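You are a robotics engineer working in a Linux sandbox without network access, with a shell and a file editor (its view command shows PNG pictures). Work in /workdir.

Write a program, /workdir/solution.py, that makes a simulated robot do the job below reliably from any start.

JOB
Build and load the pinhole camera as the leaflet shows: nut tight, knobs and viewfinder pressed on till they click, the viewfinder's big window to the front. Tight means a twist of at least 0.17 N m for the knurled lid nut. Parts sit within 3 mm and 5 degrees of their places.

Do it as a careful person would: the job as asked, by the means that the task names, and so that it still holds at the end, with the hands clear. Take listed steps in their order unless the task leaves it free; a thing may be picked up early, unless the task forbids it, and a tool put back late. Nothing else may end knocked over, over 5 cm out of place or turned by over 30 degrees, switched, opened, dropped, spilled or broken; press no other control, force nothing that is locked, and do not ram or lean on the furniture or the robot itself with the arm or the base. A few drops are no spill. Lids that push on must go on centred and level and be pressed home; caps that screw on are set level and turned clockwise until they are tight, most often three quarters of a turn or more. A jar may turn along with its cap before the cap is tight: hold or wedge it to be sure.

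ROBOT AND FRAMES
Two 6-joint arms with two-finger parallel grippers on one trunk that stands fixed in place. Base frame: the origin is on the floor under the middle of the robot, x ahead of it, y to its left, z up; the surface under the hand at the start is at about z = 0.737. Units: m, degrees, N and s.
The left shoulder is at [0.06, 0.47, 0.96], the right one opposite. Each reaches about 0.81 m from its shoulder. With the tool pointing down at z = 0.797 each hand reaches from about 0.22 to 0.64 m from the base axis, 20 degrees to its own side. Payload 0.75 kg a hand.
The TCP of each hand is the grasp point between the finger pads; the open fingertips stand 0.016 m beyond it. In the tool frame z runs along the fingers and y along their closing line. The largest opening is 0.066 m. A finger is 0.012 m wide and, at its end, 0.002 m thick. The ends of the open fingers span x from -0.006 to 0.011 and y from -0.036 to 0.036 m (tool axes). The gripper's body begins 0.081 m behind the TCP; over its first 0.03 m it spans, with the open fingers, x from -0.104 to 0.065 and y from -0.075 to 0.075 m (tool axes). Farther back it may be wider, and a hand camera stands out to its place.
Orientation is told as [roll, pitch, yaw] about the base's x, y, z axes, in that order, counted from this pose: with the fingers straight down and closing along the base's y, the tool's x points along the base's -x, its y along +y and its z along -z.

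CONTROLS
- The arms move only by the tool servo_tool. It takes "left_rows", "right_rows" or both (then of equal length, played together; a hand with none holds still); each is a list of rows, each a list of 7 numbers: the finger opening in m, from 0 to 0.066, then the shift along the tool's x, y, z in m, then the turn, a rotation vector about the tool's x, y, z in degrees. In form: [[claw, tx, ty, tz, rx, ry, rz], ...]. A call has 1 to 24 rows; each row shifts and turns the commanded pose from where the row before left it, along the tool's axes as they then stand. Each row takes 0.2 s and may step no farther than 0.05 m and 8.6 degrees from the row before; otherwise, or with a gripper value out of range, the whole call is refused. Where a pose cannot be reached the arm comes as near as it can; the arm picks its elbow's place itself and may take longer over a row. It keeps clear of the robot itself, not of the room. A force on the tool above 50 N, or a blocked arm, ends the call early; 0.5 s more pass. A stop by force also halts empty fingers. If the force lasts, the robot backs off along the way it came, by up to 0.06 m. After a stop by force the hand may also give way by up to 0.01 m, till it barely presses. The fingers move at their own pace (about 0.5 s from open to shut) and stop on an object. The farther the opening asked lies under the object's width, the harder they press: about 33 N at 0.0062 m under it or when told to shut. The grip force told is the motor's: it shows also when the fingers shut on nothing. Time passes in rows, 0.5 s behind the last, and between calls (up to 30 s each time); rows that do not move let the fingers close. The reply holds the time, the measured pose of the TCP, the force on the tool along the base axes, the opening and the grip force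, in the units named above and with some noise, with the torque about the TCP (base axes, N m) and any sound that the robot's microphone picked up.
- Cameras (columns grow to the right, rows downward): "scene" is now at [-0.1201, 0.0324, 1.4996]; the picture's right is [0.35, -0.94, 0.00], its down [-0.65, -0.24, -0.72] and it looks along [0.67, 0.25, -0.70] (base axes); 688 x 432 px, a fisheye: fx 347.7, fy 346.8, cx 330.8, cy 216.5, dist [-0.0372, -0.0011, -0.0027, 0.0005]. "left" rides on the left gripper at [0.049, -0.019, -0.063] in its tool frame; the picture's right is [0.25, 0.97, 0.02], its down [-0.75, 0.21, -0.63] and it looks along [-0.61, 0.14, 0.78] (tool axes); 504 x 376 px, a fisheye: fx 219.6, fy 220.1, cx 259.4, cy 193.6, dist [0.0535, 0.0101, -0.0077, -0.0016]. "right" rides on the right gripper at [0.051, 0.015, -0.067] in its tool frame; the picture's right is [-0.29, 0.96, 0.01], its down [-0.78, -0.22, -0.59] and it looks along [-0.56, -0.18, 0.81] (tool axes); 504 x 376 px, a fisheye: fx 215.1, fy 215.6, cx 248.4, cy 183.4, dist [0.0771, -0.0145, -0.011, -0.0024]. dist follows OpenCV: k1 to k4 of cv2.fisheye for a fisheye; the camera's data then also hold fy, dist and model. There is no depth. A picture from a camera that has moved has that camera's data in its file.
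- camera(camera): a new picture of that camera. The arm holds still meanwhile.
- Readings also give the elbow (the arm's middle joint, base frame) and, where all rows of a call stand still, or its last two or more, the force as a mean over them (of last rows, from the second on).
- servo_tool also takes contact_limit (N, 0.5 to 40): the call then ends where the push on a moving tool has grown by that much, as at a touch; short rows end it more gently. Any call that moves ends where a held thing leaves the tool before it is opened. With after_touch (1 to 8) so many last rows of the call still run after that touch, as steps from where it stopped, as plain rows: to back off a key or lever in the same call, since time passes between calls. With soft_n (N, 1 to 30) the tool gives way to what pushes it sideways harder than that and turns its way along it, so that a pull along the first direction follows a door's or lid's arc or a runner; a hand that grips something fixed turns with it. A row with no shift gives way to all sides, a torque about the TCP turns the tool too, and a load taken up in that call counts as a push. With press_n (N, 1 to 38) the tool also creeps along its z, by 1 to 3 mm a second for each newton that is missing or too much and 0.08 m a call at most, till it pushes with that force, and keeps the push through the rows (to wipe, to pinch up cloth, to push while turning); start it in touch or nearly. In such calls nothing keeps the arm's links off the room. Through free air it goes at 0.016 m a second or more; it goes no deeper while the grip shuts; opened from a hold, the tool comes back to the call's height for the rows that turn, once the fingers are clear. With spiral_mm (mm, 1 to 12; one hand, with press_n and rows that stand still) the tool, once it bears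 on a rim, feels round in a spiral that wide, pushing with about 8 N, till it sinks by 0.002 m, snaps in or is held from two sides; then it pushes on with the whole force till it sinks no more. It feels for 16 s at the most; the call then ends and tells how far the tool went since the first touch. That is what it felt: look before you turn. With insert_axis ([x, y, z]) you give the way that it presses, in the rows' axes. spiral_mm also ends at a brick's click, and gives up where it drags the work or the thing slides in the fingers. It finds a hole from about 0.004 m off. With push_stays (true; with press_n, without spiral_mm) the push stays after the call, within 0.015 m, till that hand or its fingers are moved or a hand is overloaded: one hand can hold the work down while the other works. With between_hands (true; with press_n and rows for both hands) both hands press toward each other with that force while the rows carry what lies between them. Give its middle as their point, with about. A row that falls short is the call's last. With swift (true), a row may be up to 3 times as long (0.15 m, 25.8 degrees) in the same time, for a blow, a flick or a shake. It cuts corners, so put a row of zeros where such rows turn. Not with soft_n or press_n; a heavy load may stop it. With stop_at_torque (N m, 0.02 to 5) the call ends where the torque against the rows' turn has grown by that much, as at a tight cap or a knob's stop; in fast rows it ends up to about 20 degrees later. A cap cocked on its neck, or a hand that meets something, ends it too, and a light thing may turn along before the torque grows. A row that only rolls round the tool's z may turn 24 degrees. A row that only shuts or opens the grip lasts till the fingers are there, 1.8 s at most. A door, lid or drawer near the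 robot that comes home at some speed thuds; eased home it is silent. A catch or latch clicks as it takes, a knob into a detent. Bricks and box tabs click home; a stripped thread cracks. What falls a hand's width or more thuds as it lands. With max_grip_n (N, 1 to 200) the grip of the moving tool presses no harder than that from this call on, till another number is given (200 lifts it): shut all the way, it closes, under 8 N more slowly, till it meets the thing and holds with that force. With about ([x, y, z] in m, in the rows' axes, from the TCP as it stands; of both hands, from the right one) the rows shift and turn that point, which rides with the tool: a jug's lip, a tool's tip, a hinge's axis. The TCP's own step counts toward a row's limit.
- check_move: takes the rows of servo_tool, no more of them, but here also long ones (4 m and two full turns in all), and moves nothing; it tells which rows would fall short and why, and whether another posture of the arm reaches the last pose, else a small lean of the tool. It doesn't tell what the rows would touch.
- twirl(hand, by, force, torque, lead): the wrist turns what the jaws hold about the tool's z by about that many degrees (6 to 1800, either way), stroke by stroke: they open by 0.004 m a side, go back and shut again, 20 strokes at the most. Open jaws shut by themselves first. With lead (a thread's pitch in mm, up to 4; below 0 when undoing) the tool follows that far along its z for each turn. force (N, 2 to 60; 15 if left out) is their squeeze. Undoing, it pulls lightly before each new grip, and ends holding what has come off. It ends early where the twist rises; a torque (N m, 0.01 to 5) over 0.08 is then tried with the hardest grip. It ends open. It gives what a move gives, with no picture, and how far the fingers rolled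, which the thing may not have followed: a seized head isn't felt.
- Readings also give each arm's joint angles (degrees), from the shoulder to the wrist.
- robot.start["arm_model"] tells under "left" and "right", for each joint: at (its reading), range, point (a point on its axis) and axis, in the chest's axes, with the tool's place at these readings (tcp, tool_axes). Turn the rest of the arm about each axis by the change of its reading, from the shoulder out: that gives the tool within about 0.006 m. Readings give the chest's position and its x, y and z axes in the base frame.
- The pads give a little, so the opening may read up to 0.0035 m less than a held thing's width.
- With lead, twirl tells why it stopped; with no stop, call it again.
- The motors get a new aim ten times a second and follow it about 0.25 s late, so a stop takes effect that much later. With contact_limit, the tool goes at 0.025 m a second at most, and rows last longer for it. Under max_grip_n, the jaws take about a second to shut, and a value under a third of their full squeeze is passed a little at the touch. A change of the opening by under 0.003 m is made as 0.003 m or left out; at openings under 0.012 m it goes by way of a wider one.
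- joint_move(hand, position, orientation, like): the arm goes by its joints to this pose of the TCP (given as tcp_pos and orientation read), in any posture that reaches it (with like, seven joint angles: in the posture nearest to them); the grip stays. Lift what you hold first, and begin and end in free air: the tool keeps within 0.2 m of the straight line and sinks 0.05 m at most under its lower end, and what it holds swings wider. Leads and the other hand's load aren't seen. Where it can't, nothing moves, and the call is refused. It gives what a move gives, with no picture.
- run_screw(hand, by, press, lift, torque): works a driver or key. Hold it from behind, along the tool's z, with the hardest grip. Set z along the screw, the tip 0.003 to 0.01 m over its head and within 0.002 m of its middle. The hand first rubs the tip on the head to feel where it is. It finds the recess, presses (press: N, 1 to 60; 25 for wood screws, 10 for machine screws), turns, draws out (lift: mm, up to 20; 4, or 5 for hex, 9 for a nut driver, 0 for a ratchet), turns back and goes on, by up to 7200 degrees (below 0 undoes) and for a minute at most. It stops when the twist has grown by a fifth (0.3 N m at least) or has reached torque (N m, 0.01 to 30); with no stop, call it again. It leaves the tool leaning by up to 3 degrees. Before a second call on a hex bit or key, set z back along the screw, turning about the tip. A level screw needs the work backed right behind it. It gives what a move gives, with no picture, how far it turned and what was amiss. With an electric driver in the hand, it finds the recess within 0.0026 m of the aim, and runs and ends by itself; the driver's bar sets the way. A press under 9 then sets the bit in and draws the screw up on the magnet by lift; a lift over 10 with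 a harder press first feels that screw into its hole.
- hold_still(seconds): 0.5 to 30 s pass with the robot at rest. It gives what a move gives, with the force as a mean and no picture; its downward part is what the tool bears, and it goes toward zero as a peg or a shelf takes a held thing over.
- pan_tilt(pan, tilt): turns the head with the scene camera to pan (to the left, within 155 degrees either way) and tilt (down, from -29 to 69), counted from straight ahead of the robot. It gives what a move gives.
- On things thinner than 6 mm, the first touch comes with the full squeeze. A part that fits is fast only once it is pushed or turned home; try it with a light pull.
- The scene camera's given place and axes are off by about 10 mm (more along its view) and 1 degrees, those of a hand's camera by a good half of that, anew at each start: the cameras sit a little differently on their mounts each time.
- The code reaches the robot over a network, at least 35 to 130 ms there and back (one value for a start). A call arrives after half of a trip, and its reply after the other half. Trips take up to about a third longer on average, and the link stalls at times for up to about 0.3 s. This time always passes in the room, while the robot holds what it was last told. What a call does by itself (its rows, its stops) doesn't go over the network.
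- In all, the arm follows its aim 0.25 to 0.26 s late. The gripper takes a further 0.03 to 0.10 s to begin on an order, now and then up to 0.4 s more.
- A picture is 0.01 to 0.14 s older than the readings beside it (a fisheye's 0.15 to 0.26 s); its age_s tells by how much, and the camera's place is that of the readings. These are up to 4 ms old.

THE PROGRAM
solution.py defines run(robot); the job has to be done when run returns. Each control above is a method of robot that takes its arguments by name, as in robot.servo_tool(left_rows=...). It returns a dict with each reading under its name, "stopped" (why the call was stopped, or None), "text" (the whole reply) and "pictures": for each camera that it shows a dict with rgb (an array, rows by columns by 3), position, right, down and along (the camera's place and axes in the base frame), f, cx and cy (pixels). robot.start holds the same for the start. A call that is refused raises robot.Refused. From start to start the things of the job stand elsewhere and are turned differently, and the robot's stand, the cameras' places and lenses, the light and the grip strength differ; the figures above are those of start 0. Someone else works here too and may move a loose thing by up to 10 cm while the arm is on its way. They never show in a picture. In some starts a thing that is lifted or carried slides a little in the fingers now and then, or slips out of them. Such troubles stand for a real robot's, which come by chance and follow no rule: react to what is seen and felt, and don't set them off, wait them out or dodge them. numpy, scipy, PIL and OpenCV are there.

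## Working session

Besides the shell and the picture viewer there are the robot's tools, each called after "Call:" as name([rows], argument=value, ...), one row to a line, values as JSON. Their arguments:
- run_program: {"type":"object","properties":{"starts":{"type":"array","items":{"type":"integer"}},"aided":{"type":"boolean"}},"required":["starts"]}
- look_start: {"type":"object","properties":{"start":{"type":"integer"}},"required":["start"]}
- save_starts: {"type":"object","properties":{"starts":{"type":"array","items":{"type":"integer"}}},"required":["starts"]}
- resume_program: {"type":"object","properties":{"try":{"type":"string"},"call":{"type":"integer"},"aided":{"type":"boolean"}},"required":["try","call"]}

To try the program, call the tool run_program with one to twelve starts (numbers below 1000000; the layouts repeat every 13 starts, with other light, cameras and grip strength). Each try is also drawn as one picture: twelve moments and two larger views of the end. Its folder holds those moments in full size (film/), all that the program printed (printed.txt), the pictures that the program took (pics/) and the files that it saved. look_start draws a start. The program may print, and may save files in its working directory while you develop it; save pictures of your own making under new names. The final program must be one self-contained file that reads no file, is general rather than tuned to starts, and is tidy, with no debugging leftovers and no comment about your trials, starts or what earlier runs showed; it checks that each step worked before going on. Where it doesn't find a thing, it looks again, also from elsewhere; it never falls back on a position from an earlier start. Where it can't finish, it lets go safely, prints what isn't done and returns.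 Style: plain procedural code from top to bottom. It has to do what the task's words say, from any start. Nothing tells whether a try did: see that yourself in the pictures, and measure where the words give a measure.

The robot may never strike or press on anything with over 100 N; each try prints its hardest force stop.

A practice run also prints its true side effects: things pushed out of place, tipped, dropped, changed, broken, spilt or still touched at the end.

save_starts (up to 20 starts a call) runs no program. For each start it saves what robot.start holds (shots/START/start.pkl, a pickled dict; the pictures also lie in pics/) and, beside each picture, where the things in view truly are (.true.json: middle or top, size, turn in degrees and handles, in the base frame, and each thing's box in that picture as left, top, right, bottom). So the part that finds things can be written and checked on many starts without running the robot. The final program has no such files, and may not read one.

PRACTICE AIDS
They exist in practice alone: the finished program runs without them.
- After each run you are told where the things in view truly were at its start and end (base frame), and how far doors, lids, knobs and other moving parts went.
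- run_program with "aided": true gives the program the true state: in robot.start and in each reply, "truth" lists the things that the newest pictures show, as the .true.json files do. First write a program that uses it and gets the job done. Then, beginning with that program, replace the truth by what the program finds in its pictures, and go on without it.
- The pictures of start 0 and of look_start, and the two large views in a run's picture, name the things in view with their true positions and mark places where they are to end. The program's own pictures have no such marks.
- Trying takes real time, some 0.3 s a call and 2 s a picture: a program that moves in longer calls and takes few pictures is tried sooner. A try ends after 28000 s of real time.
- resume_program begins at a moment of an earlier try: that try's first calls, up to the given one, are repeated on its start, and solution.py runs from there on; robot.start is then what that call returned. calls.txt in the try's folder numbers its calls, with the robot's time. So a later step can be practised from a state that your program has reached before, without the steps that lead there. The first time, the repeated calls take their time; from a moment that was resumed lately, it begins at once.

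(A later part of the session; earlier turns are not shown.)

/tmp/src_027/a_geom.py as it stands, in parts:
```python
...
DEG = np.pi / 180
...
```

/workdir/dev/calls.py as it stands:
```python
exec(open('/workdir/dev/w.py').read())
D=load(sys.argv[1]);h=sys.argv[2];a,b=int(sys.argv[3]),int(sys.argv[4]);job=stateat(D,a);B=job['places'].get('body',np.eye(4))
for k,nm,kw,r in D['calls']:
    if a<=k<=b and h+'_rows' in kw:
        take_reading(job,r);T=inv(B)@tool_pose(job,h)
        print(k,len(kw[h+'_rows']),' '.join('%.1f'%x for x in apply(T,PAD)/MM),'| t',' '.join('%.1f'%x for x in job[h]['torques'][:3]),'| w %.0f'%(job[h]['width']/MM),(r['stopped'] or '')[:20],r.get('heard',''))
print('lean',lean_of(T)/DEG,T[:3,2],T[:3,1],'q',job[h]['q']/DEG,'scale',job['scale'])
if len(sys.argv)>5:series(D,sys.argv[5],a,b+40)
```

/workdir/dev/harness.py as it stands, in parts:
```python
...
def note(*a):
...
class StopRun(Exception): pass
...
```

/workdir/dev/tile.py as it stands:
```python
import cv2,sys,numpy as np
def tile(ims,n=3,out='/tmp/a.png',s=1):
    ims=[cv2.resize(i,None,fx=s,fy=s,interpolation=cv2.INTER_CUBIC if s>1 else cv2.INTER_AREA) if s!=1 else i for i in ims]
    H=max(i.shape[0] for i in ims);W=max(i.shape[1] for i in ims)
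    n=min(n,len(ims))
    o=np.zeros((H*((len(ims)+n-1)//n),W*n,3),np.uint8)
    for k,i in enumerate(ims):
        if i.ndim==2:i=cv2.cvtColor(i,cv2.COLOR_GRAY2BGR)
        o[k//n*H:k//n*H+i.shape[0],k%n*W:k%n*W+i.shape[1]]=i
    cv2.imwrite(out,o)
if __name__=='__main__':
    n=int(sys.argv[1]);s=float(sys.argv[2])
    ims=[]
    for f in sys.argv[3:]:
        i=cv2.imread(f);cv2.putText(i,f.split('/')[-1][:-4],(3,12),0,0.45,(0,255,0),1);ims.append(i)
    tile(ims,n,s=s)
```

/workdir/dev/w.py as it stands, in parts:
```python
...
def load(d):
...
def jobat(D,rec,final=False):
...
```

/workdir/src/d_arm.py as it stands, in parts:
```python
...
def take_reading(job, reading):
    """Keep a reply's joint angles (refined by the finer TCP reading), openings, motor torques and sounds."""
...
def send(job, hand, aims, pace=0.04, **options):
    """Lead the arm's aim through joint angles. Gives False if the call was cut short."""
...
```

Call:
run_program(starts=[42,44,45,48,50,51,52,53,54,56,59,62], aided=true)

```text
start 42: the program ran to its end; ended at 1967 s after 977 calls; force stops 0; side effects: none; picture: runs/029_start42/film.png
truly, at the start (base frame, m): pinhole camera body middle [0.583, 0.104, 0.795], turned 177.0 degrees; film roll middle [0.395, -0.006, 0.78], turned 176.0 degrees; empty spool middle [0.568, -0.056, 0.78], turned 156.0 degrees; frame mask middle [0.445, 0.289, 0.785], turned 93.0 degrees; pinhole plate middle [0.4, 0.286, 0.785], turned -87.0 degrees; shutter slide middle [0.354, 0.283, 0.787], turned -87.0 degrees; camera lid middle [0.381, -0.195, 0.756], turned -69.0 degrees; knurled lid nut middle [0.544, -0.017, 0.755], turned 89.0 degrees; winding knob middle [0.55, -0.219, 0.763], turned -129.0 degrees; winding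 knob middle [0.642, -0.202, 0.767], turned 179.0 degrees; viewfinder middle [0.523, 0.192, 0.76], turned -165.0 degrees; slide holder middle [0.401, 0.286, 0.757], turned -87.0 degrees; knob holder middle [0.627, -0.185, 0.758], turned -48.0 degrees
truly, at the end (base frame, m): pinhole camera body middle [0.328, 0.0, 0.795], turned -80.0 degrees; shutter slide middle [0.299, -0.005, 0.804], turned -79.0 degrees; camera lid middle [0.332, 0.0, 0.829], turned -80.0 degrees; knurled lid nut middle [0.329, 0.0, 0.836], turned 113.0 degrees; winding knob middle [0.328, 0.057, 0.83], turned 112.0 degrees; winding knob middle [0.348, -0.054, 0.83], turned -149.0 degrees; viewfinder middle [0.326, 0.029, 0.84], turned -80.0 degrees; slide holder middle [0.401, 0.286, 0.757], turned -87.0 degrees
The camera is built and loaded.

start 44: the program ran to its end; ended at 2676 s after 1368 calls; force stops 1, the hardest at 50 N; side effects: none; picture: runs/029_start44/film.png
truly, at the start (base frame, m): pinhole camera body middle [0.56, 0.028, 0.785], turned -1.0 degrees; film roll middle [0.657, 0.125, 0.771], turned 71.0 degrees; empty spool middle [0.416, 0.113, 0.771], turned -15.0 degrees; frame mask middle [0.571, 0.314, 0.776], turned -120.0 degrees; pinhole plate middle [0.536, 0.335, 0.776], turned -120.0 degrees; shutter slide middle [0.5, 0.356, 0.778], turned 60.0 degrees; camera lid middle [0.6, -0.241, 0.748], turned -105.0 degrees; knurled lid nut middle [0.548, -0.058, 0.747], turned 126.0 degrees; winding knob middle [0.468, -0.189, 0.758], turned 21.0 degrees; winding knob middle [0.485, -0.228, 0.758], turned -78.0 degrees; viewfinder middle [0.542, 0.123, 0.751], turned 15.0 degrees; knob holder middle [0.477, -0.208, 0.75], turned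 -67.0 degrees; slide holder middle [0.535, 0.336, 0.749], turned -120.0 degrees
truly, at the end (base frame, m): pinhole camera body middle [0.33, 0.015, 0.785], turned -68.0 degrees; shutter slide middle [0.305, 0.005, 0.793], turned -68.0 degrees; camera lid middle [0.334, 0.017, 0.817], turned -68.0 degrees; knurled lid nut middle [0.332, 0.016, 0.824], turned -154.0 degrees; winding knob middle [0.359, -0.031, 0.818], turned 54.0 degrees; winding knob middle [0.319, 0.069, 0.818], turned 71.0 degrees; viewfinder middle [0.323, 0.042, 0.83], turned -68.0 degrees
The camera is built and loaded.

start 45: the program ran to its end; ended at 1833 s after 961 calls; force stops 0; side effects: none; picture: runs/029_start45/film.png
truly, at the start (base frame, m): pinhole camera body middle [0.499, 0.166, 0.788], turned 109.0 degrees; film roll middle [0.732, 0.355, 0.773], turned -72.0 degrees; empty spool middle [0.722, -0.263, 0.773], turned -102.0 degrees; frame mask middle [0.5, 0.384, 0.778], turned 120.0 degrees; pinhole plate middle [0.461, 0.361, 0.778], turned -60.0 degrees; shutter slide middle [0.417, 0.336, 0.78], turned -60.0 degrees; camera lid middle [0.632, 0.118, 0.748], turned 114.0 degrees; knurled lid nut middle [0.463, -0.053, 0.747], turned 46.0 degrees; winding knob middle [0.538, -0.191, 0.759], turned 62.0 degrees; winding knob middle [0.561, -0.232, 0.759], turned 1.0 degrees; viewfinder middle [0.624, 0.285, 0.752], turned 36.0 degrees; knob holder middle [0.549, -0.212, 0.75], turned -61.0 degrees; slide holder middle [0.46, 0.361, 0.749], turned -60.0 degrees
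truly, at the end (base frame, m): pinhole camera body middle [0.323, 0.01, 0.788], turned -73.0 degrees; shutter slide middle [0.294, 0.001, 0.797], turned -73.0 degrees; camera lid middle [0.327, 0.012, 0.823], turned -73.0 degrees; knurled lid nut middle [0.325, 0.011, 0.831], turned -80.0 degrees; winding knob middle [0.315, 0.07, 0.825], turned -177.0 degrees; winding knob middle [0.35, -0.042, 0.825], turned 35.0 degrees; viewfinder middle [0.317, 0.041, 0.836], turned -73.0 degrees; slide holder middle [0.458, 0.36, 0.749], turned -60.0 degrees
The camera is built and loaded.

start 48: the program ran to its end; ended at 3346 s after 1701 calls; force stops 2, the hardest at 50 N; side effects: pin lid is still touched; pin knob0 is still touched; picture: runs/029_start48/film.png
truly, at the start (base frame, m): pinhole camera body middle [0.577, 0.067, 0.792], turned -20.0 degrees; film roll middle [0.645, 0.188, 0.777], turned -105.0 degrees; empty spool middle [0.568, -0.254, 0.777], turned -175.0 degrees; frame mask middle [0.614, 0.342, 0.782], turned 91.0 degrees; pinhole plate middle [0.572, 0.341, 0.782], turned -89.0 degrees; shutter slide middle [0.526, 0.341, 0.784], turned -89.0 degrees; camera lid middle [0.679, -0.237, 0.754], turned 113.0 degrees; knurled lid nut middle [0.528, -0.158, 0.753], turned -16.0 degrees; winding knob middle [0.448, -0.196, 0.765], turned 169.0 degrees; winding knob middle [0.436, -0.237, 0.765], turned 30.0 degrees; viewfinder middle [0.454, 0.042, 0.758], turned 73.0 degrees; knob holder middle [0.442, -0.217, 0.756], turned -107.0 degrees; slide holder middle [0.571, 0.341, 0.755], turned -89.0 degrees
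truly, at the end (base frame, m): pinhole camera body middle [0.325, -0.006, 0.792], turned -77.0 degrees; shutter slide middle [0.298, -0.012, 0.8], turned -77.0 degrees; camera lid middle [0.328, -0.005, 0.824], turned -77.0 degrees; knurled lid nut middle [0.327, -0.005, 0.831], turned -75.0 degrees; winding knob middle [0.346, -0.056, 0.827], turned -179.0 degrees; winding knob middle [0.322, 0.049, 0.825], turned 30.0 degrees; viewfinder middle [0.454, 0.042, 0.758], turned 73.0 degrees; knob holder middle [0.444, -0.219, 0.756], turned -101.0 degrees

start 50: the program ran to its end; ended at 2213 s after 1124 calls; force stops 0; side effects: none; picture: runs/029_start50/film.png
truly, at the start (base frame, m): pinhole camera body middle [0.435, -0.299, 0.786], turned 92.0 degrees; film roll middle [0.381, 0.046, 0.771], turned -98.0 degrees; empty spool middle [0.517, -0.105, 0.771], turned -12.0 degrees; frame mask middle [0.559, 0.207, 0.776], turned 90.0 degrees; pinhole plate middle [0.513, 0.207, 0.776], turned -90.0 degrees; shutter slide middle [0.468, 0.207, 0.778], turned -92.0 degrees; camera lid middle [0.755, -0.321, 0.747], turned 21.0 degrees; knurled lid nut middle [0.664, -0.168, 0.746], turned -51.0 degrees; winding knob middle [0.531, -0.289, 0.754], turned -49.0 degrees; winding knob middle [0.509, -0.385, 0.758], turned 170.0 degrees; viewfinder middle [0.614, 0.104, 0.751], turned -10.0 degrees; knob holder middle [0.514, -0.364, 0.749], turned -102.0 degrees; slide holder middle [0.515, 0.207, 0.748], turned -90.0 degrees
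truly, at the end (base frame, m): pinhole camera body middle [0.32, 0.008, 0.786], turned -77.0 degrees; shutter slide middle [0.292, 0.002, 0.795], turned -77.0 degrees; camera lid middle [0.323, 0.009, 0.82], turned -77.0 degrees; knurled lid nut middle [0.321, 0.008, 0.827], turned -81.0 degrees; winding knob middle [0.317, 0.066, 0.821], turned 122.0 degrees; winding knob middle [0.342, -0.044, 0.821], turned -134.0 degrees; viewfinder middle [0.317, 0.038, 0.831], turned -77.0 degrees
The camera is built and loaded.

start 51: the program ran to its end; ended at 2017 s after 1024 calls; force stops 0; side effects: none; picture: runs/029_start51/film.png
truly, at the start (base frame, m): pinhole camera body middle [0.452, -0.083, 0.791], turned -7.0 degrees; film roll middle [0.625, -0.181, 0.776], turned 51.0 degrees; empty spool middle [0.557, 0.209, 0.776], turned 126.0 degrees; frame mask middle [0.454, 0.227, 0.781], turned 149.0 degrees; pinhole plate middle [0.431, 0.189, 0.781], turned -31.0 degrees; shutter slide middle [0.408, 0.151, 0.783], turned 149.0 degrees; camera lid middle [0.702, -0.287, 0.751], turned -67.0 degrees; knurled lid nut middle [0.636, -0.096, 0.75], turned -52.0 degrees; winding knob middle [0.568, -0.293, 0.763], turned 69.0 degrees; winding knob middle [0.602, -0.323, 0.763], turned -93.0 degrees; viewfinder middle [0.532, 0.096, 0.755], turned -166.0 degrees; slide holder middle [0.431, 0.188, 0.752], turned -31.0 degrees
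truly, at the end (base frame, m): pinhole camera body middle [0.321, -0.003, 0.791], turned -75.0 degrees; shutter slide middle [0.293, -0.01, 0.8], turned -75.0 degrees; camera lid middle [0.325, -0.003, 0.826], turned -75.0 degrees; knurled lid nut middle [0.323, -0.003, 0.833], turned 97.0 degrees; winding knob middle [0.317, 0.055, 0.827], turned -175.0 degrees; winding knob middle [0.346, -0.057, 0.827], turned -48.0 degrees; viewfinder middle [0.318, 0.027, 0.838], turned -77.0 degrees
The camera is built and loaded.

start 52: the program ran to its end; ended at 2469 s after 1295 calls; force stops 0; side effects: none; picture: runs/029_start52/film.png
truly, at the start (base frame, m): pinhole camera body middle [0.385, 0.053, 0.786], turned 62.0 degrees; film roll middle [0.633, 0.232, 0.77], turned 52.0 degrees; empty spool middle [0.454, 0.02, 0.77], turned 8.0 degrees; frame mask middle [0.57, 0.324, 0.775], turned 119.0 degrees; pinhole plate middle [0.53, 0.303, 0.775], turned -61.0 degrees; shutter slide middle [0.485, 0.278, 0.778], turned -63.0 degrees; camera lid middle [0.697, -0.274, 0.745], turned -51.0 degrees; knurled lid nut middle [0.667, -0.105, 0.743], turned 87.0 degrees; winding knob middle [0.633, -0.116, 0.752], turned -48.0 degrees; winding knob middle [0.52, -0.331, 0.752], turned -65.0 degrees; viewfinder middle [0.562, 0.194, 0.748], turned -72.0 degrees; slide holder middle [0.529, 0.302, 0.746], turned -61.0 degrees
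truly, at the end (base frame, m): pinhole camera body middle [0.319, 0.008, 0.786], turned -75.0 degrees; shutter slide middle [0.289, 0.001, 0.795], turned -75.0 degrees; camera lid middle [0.323, 0.01, 0.821], turned -75.0 degrees; knurled lid nut middle [0.321, 0.009, 0.829], turned -79.0 degrees; winding knob middle [0.314, 0.069, 0.822], turned 124.0 degrees; winding knob middle [0.345, -0.046, 0.822], turned -100.0 degrees; viewfinder middle [0.315, 0.04, 0.834], turned -74.0 degrees
The camera is built and loaded.

start 53: the program ran to its end; ended at 1823 s after 976 calls; force stops 0; side effects: none; picture: runs/029_start53/film.png
truly, at the start (base frame, m): pinhole camera body middle [0.374, 0.069, 0.785], turned -111.0 degrees; film roll middle [0.61, 0.034, 0.771], turned -104.0 degrees; empty spool middle [0.424, -0.004, 0.771], turned 93.0 degrees; frame mask middle [0.632, 0.28, 0.776], turned 83.0 degrees; pinhole plate middle [0.586, 0.286, 0.776], turned -97.0 degrees; shutter slide middle [0.542, 0.292, 0.778], turned -98.0 degrees; camera lid middle [0.652, -0.403, 0.747], turned -11.0 degrees; knurled lid nut middle [0.498, -0.026, 0.746], turned 40.0 degrees; winding knob middle [0.577, -0.236, 0.758], turned 46.0 degrees; winding knob middle [0.569, -0.28, 0.758], turned 76.0 degrees; viewfinder middle [0.578, 0.203, 0.75], turned -105.0 degrees; slide holder middle [0.588, 0.286, 0.748], turned -97.0 degrees; knob holder middle [0.573, -0.258, 0.749], turned -100.0 degrees
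truly, at the end (base frame, m): pinhole camera body middle [0.318, 0.006, 0.785], turned -77.0 degrees; shutter slide middle [0.29, -0.001, 0.794], turned -77.0 degrees; camera lid middle [0.322, 0.007, 0.819], turned -77.0 degrees; knurled lid nut middle [0.319, 0.006, 0.826], turned -107.0 degrees; winding knob middle [0.315, 0.063, 0.82], turned 25.0 degrees; winding knob middle [0.34, -0.047, 0.82], turned 114.0 degrees; viewfinder middle [0.315, 0.035, 0.83], turned -78.0 degrees
The camera is built and loaded.

start 54: the program ran to its end; ended at 1260 s after 479 calls; force stops 0; side effects: none; picture: runs/029_start54/film.png
truly, at the start (base frame, m): pinhole camera body middle [0.434, -0.195, 0.797], turned -56.0 degrees; film roll middle [0.557, 0.422, 0.782], turned -116.0 degrees; empty spool middle [0.488, 0.138, 0.782], turned 10.0 degrees; frame mask middle [0.472, 0.257, 0.787], turned 89.0 degrees; pinhole plate middle [0.424, 0.257, 0.787], turned -91.0 degrees; shutter slide middle [0.376, 0.258, 0.789], turned -91.0 degrees; camera lid middle [0.661, -0.184, 0.756], turned -74.0 degrees; winding knob middle [0.399, -0.04, 0.764], turned 165.0 degrees; winding knob middle [0.563, -0.215, 0.768], turned -94.0 degrees; viewfinder middle [0.554, 0.18, 0.76], turned 40.0 degrees; knob holder middle [0.557, -0.192, 0.758], turned -75.0 degrees; slide holder middle [0.426, 0.257, 0.757], turned -91.0 degrees
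truly, at the end (base frame, m):

start 56: the program ran to its end; ended at 2355 s after 1172 calls; force stops 2, the hardest at 50 N; side effects: none; picture: runs/029_start56/film.png
truly, at the start (base frame, m): pinhole camera body middle [0.552, 0.106, 0.792], turned -47.0 degrees; film roll middle [0.471, -0.213, 0.776], turned -53.0 degrees; empty spool middle [0.405, -0.029, 0.776], turned -118.0 degrees; frame mask middle [0.605, 0.432, 0.782], turned 113.0 degrees; pinhole plate middle [0.563, 0.414, 0.782], turned -67.0 degrees; shutter slide middle [0.521, 0.397, 0.784], turned 113.0 degrees; camera lid middle [0.329, 0.08, 0.751], turned -117.0 degrees; knurled lid nut middle [0.579, -0.029, 0.75], turned -20.0 degrees; winding knob middle [0.496, -0.147, 0.758], turned -144.0 degrees; winding knob middle [0.444, -0.16, 0.763], turned -132.0 degrees; viewfinder middle [0.459, 0.237, 0.755], turned 22.0 degrees; knob holder middle [0.442, -0.137, 0.753], turned -85.0 degrees
truly, at the end (base frame, m): pinhole camera body middle [0.322, -0.009, 0.792], turned -74.0 degrees; shutter slide middle [0.292, -0.017, 0.801], turned -75.0 degrees; camera lid middle [0.326, -0.008, 0.828], turned -74.0 degrees; knurled lid nut middle [0.323, -0.008, 0.835], turned -48.0 degrees; winding knob middle [0.316, 0.052, 0.829], turned -144.0 degrees; winding knob middle [0.348, -0.063, 0.829], turned -106.0 degrees; viewfinder middle [0.317, 0.022, 0.84], turned -74.0 degrees
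The camera is built and loaded.

start 59: the program ran to its end; ended at 338 s after 141 calls; force stops 7, the hardest at 50 N; side effects: pin body is still touched; picture: runs/029_start59/film.png
truly, at the start (base frame, m): pinhole camera body middle [0.572, 0.004, 0.791], turned -166.0 degrees; film roll middle [0.487, -0.278, 0.775], turned 73.0 degrees; empty spool middle [0.665, 0.129, 0.775], turned -80.0 degrees; frame mask middle [0.546, 0.324, 0.781], turned 91.0 degrees; pinhole plate middle [0.497, 0.323, 0.781], turned -89.0 degrees; shutter slide middle [0.449, 0.322, 0.783], turned -89.0 degrees; camera lid middle [0.384, -0.082, 0.75], turned -163.0 degrees; knurled lid nut middle [0.56, -0.111, 0.749], turned -178.0 degrees; winding knob middle [0.55, -0.193, 0.762], turned 73.0 degrees; winding knob middle [0.561, -0.239, 0.762], turned 167.0 degrees; viewfinder middle [0.483, 0.234, 0.754], turned 164.0 degrees; slide holder middle [0.499, 0.323, 0.751], turned -89.0 degrees; knob holder middle [0.556, -0.216, 0.752], turned -76.0 degrees
truly, at the end (base frame, m): pinhole camera body middle [0.544, -0.028, 0.792], turned -163.0 degrees; film roll middle [0.487, -0.278, 0.775], turned 73.0 degrees; empty spool middle [0.665, 0.129, 0.775], turned -80.0 degrees; frame mask middle [0.546, 0.324, 0.781], turned 91.0 degrees; pinhole plate middle [0.497, 0.323, 0.781], turned -89.0 degrees; shutter slide middle [0.449, 0.322, 0.783], turned -89.0 degrees; camera lid middle [0.384, -0.195, 0.75], turned -133.0 degrees; knurled lid nut middle [0.56, -0.111, 0.749], turned -178.0 degrees; viewfinder middle [0.483, 0.234, 0.754], turned 164.0 degrees; knob holder middle [0.556, -0.216, 0.752], turned -76.0 degrees; camera leaflet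 middle [0.866, 0.075, 0.881], turned -96.0 degrees; slide holder middle [0.499, 0.323, 0.751], turned -89.0 degrees

start 62: the program ran to its end; ended at 1968 s after 1010 calls; force stops 0; side effects: none; picture: runs/029_start62/film.png
truly, at the start (base frame, m): pinhole camera body middle [0.541, 0.093, 0.796], turned 27.0 degrees; film roll middle [0.434, -0.296, 0.781], turned -48.0 degrees; empty spool middle [0.408, 0.137, 0.781], turned 92.0 degrees; frame mask middle [0.514, 0.291, 0.786], turned 64.0 degrees; pinhole plate middle [0.473, 0.312, 0.786], turned -116.0 degrees; shutter slide middle [0.432, 0.332, 0.788], turned -116.0 degrees; camera lid middle [0.656, -0.265, 0.757], turned 52.0 degrees; knurled lid nut middle [0.461, -0.06, 0.756], turned 67.0 degrees; winding knob middle [0.474, -0.158, 0.768], turned 180.0 degrees; winding knob middle [0.454, -0.198, 0.768], turned -121.0 degrees; knob holder middle [0.464, -0.178, 0.759], turned -117.0 degrees; slide holder middle [0.474, 0.311, 0.758], turned -116.0 degrees
truly, at the end (base frame, m): pinhole camera body middle [0.327, -0.002, 0.796], turned -74.0 degrees; shutter slide middle [0.299, -0.011, 0.804], turned -74.0 degrees; camera lid middle [0.331, -0.001, 0.83], turned -74.0 degrees; knurled lid nut middle [0.329, -0.002, 0.837], turned 126.0 degrees; winding knob middle [0.353, -0.054, 0.831], turned -153.0 degrees; winding knob middle [0.321, 0.055, 0.831], turned -126.0 degrees; viewfinder middle [0.323, 0.027, 0.841], turned 105.0 degrees
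The camera is built and loaded.
```

```bash
cd /workdir && ./s 029
```

```text
42: survey@82 move:film@82 move:to@107 fse MASK@218 fse PLATE@268 fse SHUTTER@324 fse STRAINED:right@363 FILM@377 fse SPOOL@427 fse LID@473 move:nut@473 fse NUT@536 ///// TIGHT:T,z0.83 fs meeting:0.657@798 se KNOB@853 ffse KNOB@931 fse FINDER@976 END@977 | The camera is built and loaded
44: survey@84 move:to@84 fseee MASK@285 fse PLATE@348 fse SHUTTER@410 fse FILM@467 fse STRAINED:left@504 SPOOL@516 ffse LID@596 fse NUT@639 STRAINED:right@650 STRAINED:right@653 STRAINED:right@654 STRAINED:right@655 STRAINED:right@656 STRAINED:right@657 STRAINED:right@658 //// TIGHT:T,z0.56 fse KNOB@900 fse KNOB@957 fse 1047FORCE s forget:body@1295 survey@1316 sfse 1363{'heard': 'pop'} FINDER@1367 END@1368 | The camera is built and loaded
45: survey@79[   ] move:to@79 fse MASK@180 fse PLATE@240 fse SHUTTER@310 fse STRAINED:left@361 FILM@373 fse SPOOL@438 move:lid@438 fse LID@512 fse NUT@561 ///// TIGHT:T,z1.12 fse KNOB@861 fse KNOB@909 fse FINDER@960 END@961 | The camera is built and loaded
48: survey@87 move:to@87 fseese MASK@256 fse PLATE@305 fse SHUTTER@363 fs 419LEFT STRAINED:left@420 LOST:film@442 survey@486 fs meeting:0.776@506 se FILM@581 fse SPOOL@645 move:lid@645 fse LID@716 fse NUT@768 STRAINED:right@779 STRAINED:right@780 STRAINED:right@781 STRAINED:right@782 STRAINED:right@783 STRAINED:right@784 STRAINED:right@785 STRAINED:right@786 STRAINED:right@787 ///// TIGHT:T,z0.49 fse KNOB@1072 fse 1149FORCE se 1266FORCE sfseesesfseses END@1701 | 
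50: survey@92 move:film@92 move:to@110 fse MASK@217 fse PLATE@265 fse SHUTTER@327 fse FILM@377 ffse SPOOL@447 move:lid@447 f 478LEFT STRAINED:right@479 LOST:lid@479 survey@502 fse LID@552 move:nut@552 fse NUT@620 STRAINED:right@631 STRAINED:right@632 STRAINED:right@633 STRAINED:right@634 STRAINED:right@636 STRAINED:right@637 ///// TIGHT:T,z0.86 fs meeting:0.648@952 se KNOB@1005 fse KNOB@1055 move:finder@1055 fse FINDER@1123 END@1124 | The camera is built and loaded
51: survey@92 move:to@92 fse MASK@202 fse PLATE@260 fse SHUTTER@317 fse STRAINED:right@360 FILM@372 fse SPOOL@439 move:lid@439 fse LID@512 move:nut@512 forget:nut@517 survey@537 fse NUT@576 ///// TIGHT:T,z0.81 fse KNOB@899 fse KNOB@965 fse FINDER@1023 END@1024 | The camera is built and loaded
52: survey@120 move:to@120 fse MASK@223 fse PLATE@279 fse SHUTTER@339 fse FILM@404 fsese SPOOL@665 move:lid@665 fse LID@735 move:nut@735 fse NUT@794 ////// TIGHT:T,z0.59 fs meeting:0.679@1110 se KNOB@1157 fs meeting:0.627@1185 se KNOB@1238 fse FINDER@1294 END@1295 | The camera is built and loaded
53: survey@81 move:to@81 fse MASK@188 fse PLATE@253 fse SHUTTER@321 fse FILM@380 fse SPOOL@468 fse LID@535 fse NUT@575 ///// TIGHT:T,z1.03 fse KNOB@868 fse KNOB@922 fse FINDER@975 END@976 | The camera is built and loaded
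54: survey@111 move:second@111 move:to@131 fs 195LEFT STRAINED:left@196 LOST:mask@196 survey@265[mask] [WRONG body 218 mm -18 deg] survey@336[mask] [WRONG body 218 mm -18 deg] survey@413[mask] [WRONG body 218 mm -18 deg] survey@479[WRONG body 218 mm -18 deg WRONG mask 301 mm 14 deg] END@479 | 
56: survey@84[  ] move:lid@84 move:to@101 123FORCE STRAINED:left@124 125FORCE STRAINED:left@126 move:to@135 move:to@189 fs 250LEFT STRAINED:left@251 LOST:mask@251 survey@277[  ] fs meeting:0.824@297 se MASK@344!![0, 0, 0] y0 t180 fse PLATE@402 fse SHUTTER@463 fse FILM@524 fse SPOOL@578!![2, -2, 0] y-43 t0 fs 591LEFT STRAINED:left@592 LOST:lid@592 survey@613[ ] fse LID@655 move:nut@655 fse NUT@719 ///// TIGHT:T,z0.6 fs meeting:0.583@995 fs meeting:0.665@1036 se KNOB@1079 fse KNOB@1127 fse FINDER@1171 END@1172 | The camera is built and loaded
59: survey@90 move:lid@90 move:to@113 128FORCE STRAINED:right@129 130FORCE STRAINED:right@131 132FORCE STRAINED:right@133 134FORCE STRAINED:right@135 136FORCE STRAINED:right@137 138FORCE STRAINED:right@139 140FORCE STRAINED:right@141 on.py", line 2447, in get_ready | return any(bring_body(job) and study_body(job, CLOSE_LOOKS) for _ in range(3)) and bring_body(job) | File "solution.py", line 2447, in <genexpr> | return any(bring_body(job) and study_body(job, CLOSE_LOOKS) for _ in range(3)) and bring_body(job) | File "solution.py", line 2420, in bring_body | off = gap(job["places"]["body"], job["work_spot"]) | KeyError: 'body' | END@141 | 
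62: survey@93[WRONG finder 7 mm -179 deg] move:to@93 119LEFT STRAINED:left@120 LOST:body@120 survey@141[WRONG finder 7 mm -179 deg] move:to@141 STRAINED:left@154 fse MASK@249 fse PLATE@304 fse SHUTTER@356 fse STRAINED:right@408 FILM@418 fse SPOOL@484 fse LID@540 fse NUT@583 ///// TIGHT:T,z0.64 fse KNOB@877 fse KNOB@924 move:finder@924 fse FINDER@1008!![0, 0, 0] y179 t0 END@1010 | The camera is built and loaded
```

```bash
cd /workdir && ./n 029_59 113 141 | cut -c1-170; python3 dev/calls.py 029_59 right 121 134 body
```

```text
113 bring body [] [-249.2 1.9 0 0 0 90.5]
113 move to [330 0] -75 ('right', 1.26, 38)
118 place body 0.818 1091 [-0.7 0.2 -0.5] [0.5 0 -0.2]
123 down 0.328 [-1 0.5]
125 closed body 5.4 6.42 [2.6 0.4 1]
127 held body 0.849 290 [-0.4 -0.3 -0.4] [-0.1 -0.6 -1]
128 REPLY servo_tool {'stopped in row 3 (right hand)': 'the force on the tool passed its limit at 50 N (the readings are from after the stop); the commanded pose is now t
129 STRAINED right [-0.3 -0.5 0.5]
130 REPLY servo_tool {'stopped in row 8 (right hand)': 'the force on the tool passed its limit at 50 N (the readings are from after the stop); the commanded pose is now t
131 STRAINED right [0.1 -0.4 0.6]
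132 REPLY servo_tool {'stopped in row 6 (right hand)': 'the force on the tool passed its limit at 50 N (the readings are from after the stop); the commanded pose is now t
133 STRAINED right [-0.2 -0.4 0.5]
134 REPLY servo_tool {'stopped in row 6 (right hand)': 'the force on the tool passed its limit at 50 N (the readings are from after the stop); the commanded pose is now t
135 STRAINED right [-0.1 -0.5 0.2]
136 REPLY servo_tool {'stopped in row 7 (right hand)': 'the force on the tool passed its limit at 50 N (the readings are from after the stop); the commanded pose is now t
137 STRAINED right [-0.3 -0.2 -1.2]
138 REPLY servo_tool {'stopped in row 12 (right hand)': 'the force on the tool passed its limit at 50 N (the readings are from after the stop); the commanded pose is now 
139 STRAINED right [-0.1 0.2 1.2]
140 REPLY servo_tool {'stopped in row 7 (right hand)': 'the force on the tool passed its limit at 50 N (the readings are from after the stop); the commanded pose is now t
141 STRAINED right [0.2 0.4 -0.7]
141 CRASH Traceback (most recent call last): | File "solution.py", line 2654, in run | main(Spy(robot)) | File "solution.py", line 2532, in main | for name in SEATS if ge
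141 cpu 39.9
121 4 -2.6 -4.0 97.1 | t 0.3 -2.1 -0.3 | w 28  
122 8 -3.3 -3.6 81.5 | t 0.2 -3.0 -1.6 | w 28  
123 4 -3.3 -3.5 80.7 | t 0.4 -3.0 -1.4 | w 28  
124 2 -3.9 -4.3 82.9 | t 0.5 -3.7 -1.7 | w 5  
125 2 -3.9 -4.3 82.8 | t 0.2 -4.1 -3.3 | w 5  
126 19 -1.6 -3.0 83.6 | t -0.2 8.5 4.6 | w 5  
128 22 0.9 -1.6 82.5 | t -0.3 0.3 0.8 | w 5 stopped in row 3 (ri 
129 5 0.8 -1.6 82.5 | t -0.3 -0.5 0.5 | w 5  
130 24 6.1 1.0 82.5 | t -0.6 -0.4 0.5 | w 5 stopped in row 8 (ri 
131 5 6.2 1.1 82.5 | t 0.1 -0.4 0.6 | w 5  
132 24 9.1 3.1 82.7 | t 0.3 -0.8 0.2 | w 5 stopped in row 6 (ri 
133 5 9.1 3.2 82.7 | t -0.2 -0.4 0.5 | w 5  
134 24 12.6 5.1 82.5 | t -0.0 -0.3 0.3 | w 5 stopped in row 6 (ri 
lean 31.980777401186828 [-0.46 -0.27 -0.85] [ 0.5  -0.87  0.01] q [39.35 55.81 47.34  9.12 46.79 -0.38] scale 1.0694248665589914Traceback (most recent call last):
  File "/workdir/dev/calls.py", line 8, in <module>
    if len(sys.argv)>5:series(D,sys.argv[5],a,b+40)
                       ~~~~~~^^^^^^^^^^^^^^^^^^^^^^
  File "<string>", line 66, in series
  File "<string>", line 85, in rel_truth
KeyError: 'body'
```

```bash
cd /workdir && ./n 029_56 101 135 | cut -c1-170; python3 dev/calls.py 029_56 left 112 131 body
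```

```text
101 bring body [] [-231.9 -114.8 0 0 0 -28.1]
101 move to [330 0] -75 ('left', 0.4, 15)
105 place body 0.88 1168 [0.3 0.1 0.2] [0 0.1 0]
118 down -0.853 [-0.4 0.4]
120 closed body 5.5 6.39 [0.9 0.2 -1]
122 held body 0.895 314 [-1.7 0 0.4] [0.2 -1.5 -0.5]
123 REPLY servo_tool {'stopped in row 6 (left hand)': 'the force on the tool passed its limit at 50 N (the readings are from after the stop); the commanded pose is now th
124 STRAINED left [0.1 0.1 -0.8]
125 REPLY servo_tool {'stopped in row 10 (left hand)': 'the force on the tool passed its limit at 50 N (the readings are from after the stop); the commanded pose is now t
126 STRAINED left [0.1 1 -0.7]
135 bring body [] [-180.8 -100.2 1.3 -0.1 -0.1 1.9]
135 move to [330 0] -75 ('left', 0.23, 7)
112 4 3.5 -1.7 77.7 | t -0.1 -2.0 -0.0 | w 28  
113 4 1.6 -2.2 81.8 | t 0.1 4.8 1.8 | w 28  
114 4 2.0 -2.3 75.4 | t -0.1 -2.1 0.8 | w 28  
115 4 1.6 -1.9 82.9 | t -0.4 4.7 1.2 | w 28  
116 4 1.7 -2.9 75.7 | t -0.0 -1.8 0.7 | w 28  
117 4 1.1 -2.2 81.7 | t -0.1 4.7 2.4 | w 28  
118 4 2.2 -1.8 78.7 | t -0.2 -2.2 -0.5 | w 28  
119 2 2.5 -2.2 78.8 | t -0.3 -2.9 -0.1 | w 6  
120 2 2.5 -2.2 78.8 | t -0.3 -2.7 0.4 | w 6  
121 15 -2.4 -3.1 78.7 | t -0.2 8.0 4.2 | w 6  
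123 19 -13.4 -5.8 78.9 | t 0.3 0.3 -0.8 | w 6 stopped in row 6 (le 
124 5 -13.2 -5.8 78.9 | t 0.1 0.1 -0.8 | w 6  
125 24 -30.0 -9.4 86.8 | t 0.2 0.9 -0.7 | w 6 stopped in row 10 (l 
126 5 -30.1 -9.3 86.5 | t 0.1 1.0 -0.7 | w 6  
127 24 -26.8 -51.5 85.0 | t -0.0 -0.7 -1.0 | w 6  
128 4 -25.4 -51.9 79.9 | t -0.3 -1.5 -1.5 | w 6  
129 4 -26.3 -52.2 79.4 | t -0.2 6.8 1.9 | w 6  
130 4 -26.3 -52.2 79.5 | t -0.2 8.1 2.7 | w 6  
131 4 -25.0 -52.1 83.7 | t -0.0 7.7 2.0 | w 6  
lean 13.370666945795673 [ 0.22 -0.06 -0.97] [ 0.26  0.96 -0.  ] q [ 37.95  45.12  62.65   7.96  61.86 -23.5 ] scale 1.0642959330334971Traceback (most recent call last):
  File "/workdir/dev/calls.py", line 8, in <module>
    if len(sys.argv)>5:series(D,sys.argv[5],a,b+40)
                       ~~~~~~^^^^^^^^^^^^^^^^^^^^^^
  File "<string>", line 66, in series
  File "<string>", line 85, in rel_truth
KeyError: 'body'
```

```bash
cd /workdir && cat > /tmp/t.py <<'EOF'
exec(open('/workdir/dev/w.py').read())
for run,h,a,b in (('029_59','right',125,141),('029_56','left',120,130)):
    D=load(run);job=jobat(D,D['views'][-1])
    for k,nm,kw,r in D['calls']:
        if a<=k<=b and nm=='servo_tool':
            take_reading(job,r);rows=np.array(kw[h+'_rows'])
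            print(k,len(rows),'q',np.round(job[h]['q']/DEG,1),'F',r[h+'_force'],'z',r[h+'_tcp_pos'][2],'step',np.round(np.linalg.norm(rows[:10,1:4],axis=1)*1000).astype(int), (r['stopped'] or '')[:0])
    print([c for c in D['calls'] if c[0]==a+3][0][3]['text'][:900])
EOF
python3 /tmp/t.py
```

```text
125 2 q [39.4 56.9 47.7  9.8 39.4 -0.6] F [10.0, 9.0, 9.2] z 0.839 step [0 0] 
126 19 q [39.4 57.  46.8  9.6 41.4 -0.3] F [-2.4, -2.3, -14.3] z 0.8401 step [4 4 4 4 4 4 4 4 4 4] 
128 22 q [39.4 56.8 46.9  9.4 42.4 -0.3] F [-5.0, -4.8, -1.1] z 0.8392 step [8 8 8 8 8 8 8 8 8 8] 
129 5 q [39.4 56.8 46.9  9.4 42.3 -0.3] F [-5.7, -5.3, 0.2] z 0.8392 step [0 0 0 0 0] 
130 24 q [39.4 56.4 47.   9.1 44.4 -0.1] F [-5.5, -5.9, 0.1] z 0.8395 step [ 9  9  9 11 11 11 11 11 11 11] 
131 5 q [39.4 56.4 47.   9.1 44.5 -0.1] F [-5.7, -5.4, 0.1] z 0.8395 step [0 0 0 0 0] 
132 24 q [39.4 56.1 47.1  9.2 45.6 -0.4] F [-5.5, -3.9, 0.8] z 0.84 step [ 9  9  9 11 11 11 11 11 11 11] 
133 5 q [39.4 56.1 47.2  9.1 45.6 -0.3] F [-4.8, -4.6, -0.2] z 0.84 step [0 0 0 0 0] 
134 24 q [39.4 55.8 47.3  9.1 46.8 -0.4] F [-3.5, -2.9, 0.1] z 0.84 step [ 9  9  9 11 11 11 11 11 11 11] 
135 5 q [39.3 55.8 47.3  9.1 46.8 -0.4] F [-3.9, -3.7, 0.5] z 0.84 step [0 0 0 0 0] 
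136 24 q [39.3 55.6 47.3  9.1 48.  -0.5] F [9.4, 6.6, 1.1] z 0.8402 step [ 9  9  9 11 11 11 11 11 11 11] 
137 5 q [39.3 55.6 47.4  9.1 47.9 -0.5] F [8.7, 6.5, 0.4] z 0.8402 step [0 0 0 0 0] 
138 24 q [39.1 55.7 44.3  8.1 55.5  1.4] F [-9.0, -8.5, -2.2] z 0.848 step [10 10 10 10 10 10 10 10  0  0] 
139 5 q [39.1 55.7 44.3  8.1 55.5  1.3] F [-10.7, -8.0, -1.6] z 0.848 step [0 0 0 0 0] 
140 24 q [39.1 55.7 44.7  8.4 57.6  1.3] F [6.2, 5.8, 0.3] z 0.842 step [11 11 10 10 10 10 10  0  0 12] 
141 5 q [39.1 55.7 44.8  8.5 57.4  1.2] F [6.7, 4.9, 1.2] z 0.8417 step [0 0 0 0 0] 
clock: 313.9
left_tcp_pos: [0.2597, 0.4714, 1.1189]
left_orientation: [0.0, -10.2, -0.2]
left_force: [1.3, 0.2, 3.9]
left_ft_torque: [0.03, 0.04, 0.0]
left_grip_width: 0.066
left_grasp_force: 0.1
left_joint angles: [-0.6, -35.5, 0.0, 110.7, 0.2, 94.6, -0.8]
left_elbow: [-0.066, 0.469, 1.2389]
right_tcp_pos: [0.577, -0.0171, 0.8392]
right_orientation: [10.8, -33.3, 31.4]
right_force: [-5.0, -4.8, -1.1]
right_ft_torque: [-0.21, 0.51, 0.09]
right_grip_width: 0.0054
right_grasp_force: 33.2
right_joint angles: [39.4, 56.8, 0.0, 46.9, 9.4, 42.4, -0.3]
right_elbow: [0.2792, -0.29, 1.0741]
right joints allow a turn about the tool's z of: [170.0, -170.0]
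chest position: [0.0001, 0.0001, 0.9599]
chest axes: [[1.0, 0.0, -0.0001], [0.0, 1.0, 0.0], [0.0001, 0.0, 1.0]]
head pan, tilt: [0.1, 45.0]
stops so far: 1, the hardest at 50 N
stopped in row 3 (right hand): the force on the tool passed its limit
120 2 q [36.  51.7 51.5  0.2 63.3  7.9] F [-13.1, 10.2, 2.9] z 0.8372 step [0 0] 
121 15 q [36.  51.6 51.4  0.2 64.9  8.1] F [-0.4, 1.0, -14.8] z 0.8372 step [4 4 4 4 4 4 4 4 3 3] 
123 19 q [36.  51.4 51.2  0.3 68.3  7.9] F [6.9, -5.6, 0.7] z 0.8378 step [8 8 8 8 8 8 8 8 8 8] 
124 5 q [36.  51.4 51.2  0.3 68.2  7.9] F [7.2, -5.0, 0.8] z 0.8378 step [0 0 0 0 0] 
125 24 q [36.  51.5 49.1  0.5 75.5  7.4] F [9.7, -7.5, 0.2] z 0.8462 step [12 12 11 11 11 11 11 11 11 11] 
126 5 q [36.  51.5 49.1  0.5 75.5  7.4] F [9.8, -6.1, -0.2] z 0.8459 step [0 0 0 0 0] 
127 24 q [ 37.9  45.3  62.    7.7  63.2 -23.3] F [3.6, -2.8, 2.0] z 0.8445 step [10 10 10 10 10 10 10  0  0  8] 
128 4 q [ 38.   45.6  62.4   7.8  61.9 -23.5] F [3.9, -3.3, 3.4] z 0.8393 step [8 0 0 0] 
129 4 q [ 38.   45.6  62.4   7.9  62.2 -23.4] F [10.7, -7.1, -11.3] z 0.8389 step [34  0  0  0] 
130 4 q [ 38.   45.6  62.5   7.9  62.1 -23.5] F [7.8, -5.3, -13.0] z 0.8389 step [4 0 0 0] 
clock: 276.1
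left_tcp_pos: [0.5416, 0.1187, 0.8378]
left_orientation: [-1.6, -9.0, -27.9]
left_force: [6.9, -5.6, 0.7]
left_ft_torque: [0.28, 0.43, -0.01]
left_grip_width: 0.0055
left_grasp_force: 32.7
left_joint angles: [36.0, 51.4, 0.0, 51.2, 0.3, 68.3, 7.9]
left_elbow: [0.2801, 0.31, 1.0999]
right_tcp_pos: [0.2601, -0.4693, 1.1208]
right_orientation: [0.4, -9.5, -0.3]
right_force: [0.9, -0.1, 1.9]
right_ft_torque: [-0.01, -0.01, 0.01]
right_grip_width: 0.066
right_grasp_force: 0.0
right_joint angles: [-0.2, -34.9, 0.0, 109.9, 0.4, 95.5, 0.1]
right_elbow: [-0.063, -0.47, 1.2401]
left joints allow a turn about the tool's z of: [180.0, -160.0]
chest position: [0.0002, -0.0, 0.9599]
chest axes: [[1.0, 0.0, -0.0001], [0.0, 1.0, 0.0], [0.0001, 0.0, 1.0]]
head pan, tilt: [0.0, 44.9]
stops so far: 1, the hardest at 50 N
stopped in row 6 (left hand): the force on the tool passed its limit at 5
```

```bash
cd /workdir && cat build.py; cat dev/inject.py; cat > dev/x_lift.py <<'EOF'

def draw_in(job, hand):
    arm = job[hand]
    def say(tag):
        note('X', tag, arm['q'][1:5] / DEG, arm['torques'], job['reading'][hand + '_force'], job['reading'][hand + '_ft_torque'], job['reading'][hand + '_tcp_pos'][2] * 1000, job['reading']['stopped'])
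    def step(sh, el, pace, still=3):
        d = np.array([0, sh, el, 0, -sh - el, 0]) * DEG
        ok = send(job, hand, [arm['aim_q'] + d] * (1 + still), pace); say((sh, el, pace)); return ok
    say('start')
    for _ in range(10): step(-0.3, 0, 0.004)
    for pace in (0.002, 0.004, 0.008): step(-2, 0, pace, 0)
    for _ in range(5): step(0, 0.3, 0.004)
    for _ in range(6): step(0.3, 0, 0.004)
    for _ in range(5): step(0, 0.6, 0.004)
    raise StopRun()
EOF
python3 build.py dev/x_lift.py
```

```text
import sys,glob
src=''.join(open(f).read().rstrip('\n')+'\n\n\n' for f in sorted(glob.glob('/workdir/src/*.py')))
if len(sys.argv)>1:
    src=src.replace('def run(robot)','def main(robot)')+open('/workdir/dev/harness.py').read()
    for f in sys.argv[1:]:
        if f!='dev': src+=open(f).read()
else:
    import re
    src='\n'.join(l for l in src.split('\n') if not re.match(r'\s*note\(',l)).rstrip('\n')+'\n'
compile(src,'solution.py','exec')
open('/workdir/solution.py','w').write(src);print(src.count('\n'),'lines')

INJECT = [n for n in RESTS if n != 'body' or RNG.random() < .6]
2676 lines
```

Call:
run_program(starts=[59], aided=true)

```text
start 59: the program ran to its end; ended at 376 s after 161 calls; force stops 2, the hardest at 50 N; side effects: pin body is still touched; picture: runs/030_start59/film.png
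truly, at the start (base frame, m): pinhole camera body middle [0.572, 0.004, 0.791], turned -166.0 degrees; film roll middle [0.487, -0.278, 0.775], turned 73.0 degrees; empty spool middle [0.665, 0.129, 0.775], turned -80.0 degrees; frame mask middle [0.546, 0.324, 0.781], turned 91.0 degrees; pinhole plate middle [0.497, 0.323, 0.781], turned -89.0 degrees; shutter slide middle [0.449, 0.322, 0.783], turned -89.0 degrees; camera lid middle [0.384, -0.082, 0.75], turned -163.0 degrees; knurled lid nut middle [0.56, -0.111, 0.749], turned -178.0 degrees; winding knob middle [0.55, -0.193, 0.762], turned 73.0 degrees; winding knob middle [0.561, -0.239, 0.762], turned 167.0 degrees; viewfinder middle [0.483, 0.234, 0.754], turned 164.0 degrees; slide holder middle [0.499, 0.323, 0.751], turned -89.0 degrees; knob holder middle [0.556, -0.216, 0.752], turned -76.0 degrees
truly, at the end (base frame, m): pinhole camera body middle [0.56, -0.006, 0.791], turned -163.0 degrees; film roll middle [0.487, -0.278, 0.775], turned 73.0 degrees; empty spool middle [0.665, 0.129, 0.775], turned -80.0 degrees; frame mask middle [0.546, 0.324, 0.781], turned 91.0 degrees; pinhole plate middle [0.497, 0.323, 0.781], turned -89.0 degrees; shutter slide middle [0.449, 0.322, 0.783], turned -89.0 degrees; camera lid middle [0.385, -0.196, 0.75], turned -133.0 degrees; knurled lid nut middle [0.56, -0.111, 0.749], turned -178.0 degrees; viewfinder middle [0.483, 0.234, 0.754], turned 164.0 degrees; knob holder middle [0.556, -0.216, 0.752], turned -76.0 degrees; camera leaflet middle [0.866, 0.075, 0.881], turned -96.0 degrees; slide holder middle [0.499, 0.323, 0.751], turned -89.0 degrees
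```

```bash
cd /workdir && ./n 030_59 120 200 | cut -c1-130
```

```text
120 place body 0.845 1127 [-0.7 0.5 -0.4] [0.5 0 -0.1]
126 down -0.726 [-0.5 1]
128 closed body 5.4 6.41 [1.2 -0.5 0.8]
130 held body 0.85 271 [0.2 0 -0.8] [0.3 -0.1 -0.3]
130 X start [56.7 47.4 9.7 40.5] [-0.2 8.4 1.6 0 0 0] [21.6 17.5 -13.4] [0.3 -0.2 -0.1] 841 None
131 X (-0.3, 0, 0.004) [56.7 47.6 9.7 40.6] [-0.5 9.4 1.2 0 0 0] [23.7 17.6 -13.2] [0.3 -0.2 -0.1] 839 None
132 X (-0.3, 0, 0.004) [56.6 47.5 9.6 41.5] [-0.1 9 3.5 0 0 0] [7.1 6.8 -14] [0.1 -0.2 0] 839 None
133 X (-0.3, 0, 0.004) [56.7 47.4 9.6 41.5] [-0.2 10.9 1.8 0 0 0] [33.3 26.7 -16.4] [0.2 -0.3 -0.1] 839 None
134 REPLY servo_tool {'stopped in row 4 (right hand)': 'the force on the tool passed its limit at 50 N (the readings are from afte
135 X (-0.3, 0, 0.004) [56.7 47.4 9.5 41.8] [0.2 0.3 1.1 0 0 0] [-8.2 -6.2 -1.5] [0.2 -0.2 -0.1] 839 None
136 X (-0.3, 0, 0.004) [56.6 47.4 9.4 41.8] [0.1 0.9 1.9 0 0 0] [-12.9 -9.9 -3.3] [0.3 -0.4 -0.1] 839 None
137 X (-0.3, 0, 0.004) [56.6 47.3 9.4 42.2] [0.3 1.8 1 0 0 0] [4.4 4.6 -2.9] [-0.1 -0.2 -0.1] 839 None
138 X (-0.3, 0, 0.004) [56.7 47.3 9.4 42.1] [0.4 2.8 0.9 0 0 0] [2.4 3.5 -4.1] [0.2 -0.4 -0.1] 839 None
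139 X (-0.3, 0, 0.004) [56.6 47.3 9.4 42.4] [0.4 3.5 0.8 0 0 0] [7.1 6.8 -4.5] [0.2 -0.5 -0.1] 839 None
140 X (-0.3, 0, 0.004) [56.5 47.3 9.4 42.8] [0.1 4.3 0.2 0 0 0] [20.9 17.2 -5.5] [0.2 -0.4 -0.1] 839 None
141 X (-0.3, 0, 0.004) [56.5 47.4 9.4 42.9] [0.1 5.1 -0.3 0 0 0] [23.6 19.9 -6.5] [0.3 -0.4 -0.1] 839 None
142 X (-2, 0, 0.002) [56.1 47.3 9.2 45.5] [0 8.7 2.3 0 0 0] [17.1 14.1 -13.3] [0.3 -0.3 -0.1] 839 None
143 REPLY servo_tool {'stopped in row 5 (right hand)': 'the force on the tool passed its limit at 50 N (the readings are from afte
144 X (-2, 0, 0.004) [56 47.3 9.1 46.4] [0.1 -0.6 0.2 0 0 0] [-4.2 -2.6 0.5] [-0.2 0.4 0.1] 839 None
145 X (-2, 0, 0.008) [55.8 47.3 9.1 47.5] [0.1 5.6 0.2 0 0 0] [21.2 17.7 -7.3] [0.2 -0.4 0] 839 None
146 X (0, 0.3, 0.004) [55.8 47.3 9.1 47.6] [0.2 4.8 -0.2 0 0 0] [22.1 16.8 -5.9] [0 -0.1 0] 839 None
147 X (0, 0.3, 0.004) [55.8 47.3 9.1 47.6] [0.1 4.3 -0.8 0 0 0] [23.9 20 -4.6] [-0.1 0 0.1] 839 None
148 X (0, 0.3, 0.004) [55.6 47.7 9.2 47.3] [0.4 3.8 -1.7 0 0 0] [28.9 24.3 -3.5] [-0.4 0.2 0.1] 839 None
149 X (0, 0.3, 0.004) [55.3 48.3 9.2 46.6] [0.4 3.6 -1.8 0 0 0] [28.4 23.8 -3.4] [-0.4 0.2 0] 839 None
150 X (0, 0.3, 0.004) [55.3 48.3 9.3 46.6] [0.3 3.2 -1 0 0 0] [19.7 17.6 -4] [-0.2 0 0] 839 None
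151 X (0.3, 0, 0.004) [55.3 48.3 9.3 46.6] [0.2 2.5 -0.2 0 0 0] [10.7 9.7 -2.8] [-0.1 0 0] 839 None
152 X (0.3, 0, 0.004) [55.3 48.4 9.3 46.5] [0.1 1.6 -0.8 0 0 0] [14.5 11.4 -0.4] [-0.4 0.4 0.1] 839 None
153 X (0.3, 0, 0.004) [55.3 48.6 9.4 45.8] [0.1 -0.3 -2.6 0 0 0] [21.9 17.7 3.7] [-0.4 0.3 0.1] 839 None
154 X (0.3, 0, 0.004) [55.3 48.7 9.4 45.6] [0.3 -0.2 -1.3 0 0 0] [6.9 6.7 0.7] [-0.3 0.4 0.1] 839 None
155 X (0.3, 0, 0.004) [55.3 48.7 9.5 45.3] [0.1 -0.8 -1.4 0 0 0] [9.8 8.2 3.5] [-0.5 0.3 0] 839 None
156 X (0.3, 0, 0.004) [55.3 48.7 9.5 45.1] [0.3 -1.5 -1.3 0 0 0] [2.3 2.7 3.7] [-0.4 0.4 0] 840 None
157 X (0, 0.6, 0.004) [55.3 48.9 9.6 44.6] [0.3 -2.5 -2.2 0 0 0] [7.1 5.6 4.4] [-0.4 0.3 0.1] 839 None
158 X (0, 0.6, 0.004) [55.3 49 9.3 44.4] [0 -3.3 -2.2 0 0 0] [5.6 4.6 6.3] [-0.3 0.4 0.1] 839 None
159 X (0, 0.6, 0.004) [55.3 49.1 9.2 43.8] [0.2 -4.6 -3.4 0 0 0] [9.5 8.6 9] [-0.4 0.3 0.1] 839 None
160 X (0, 0.6, 0.004) [55.1 49.7 9.2 43.1] [0.4 -5.7 -4.8 0 0 0] [13.4 13.5 10.8] [-0.5 0.2 0.1] 839 None
161 X (0, 0.6, 0.004) [54.9 50.2 9.3 42.4] [0.4 -6.3 -5.1 0 0 0] [13 11.9 11.8] [-0.5 0.3 0.1] 838 None
161 cpu 48.2
```

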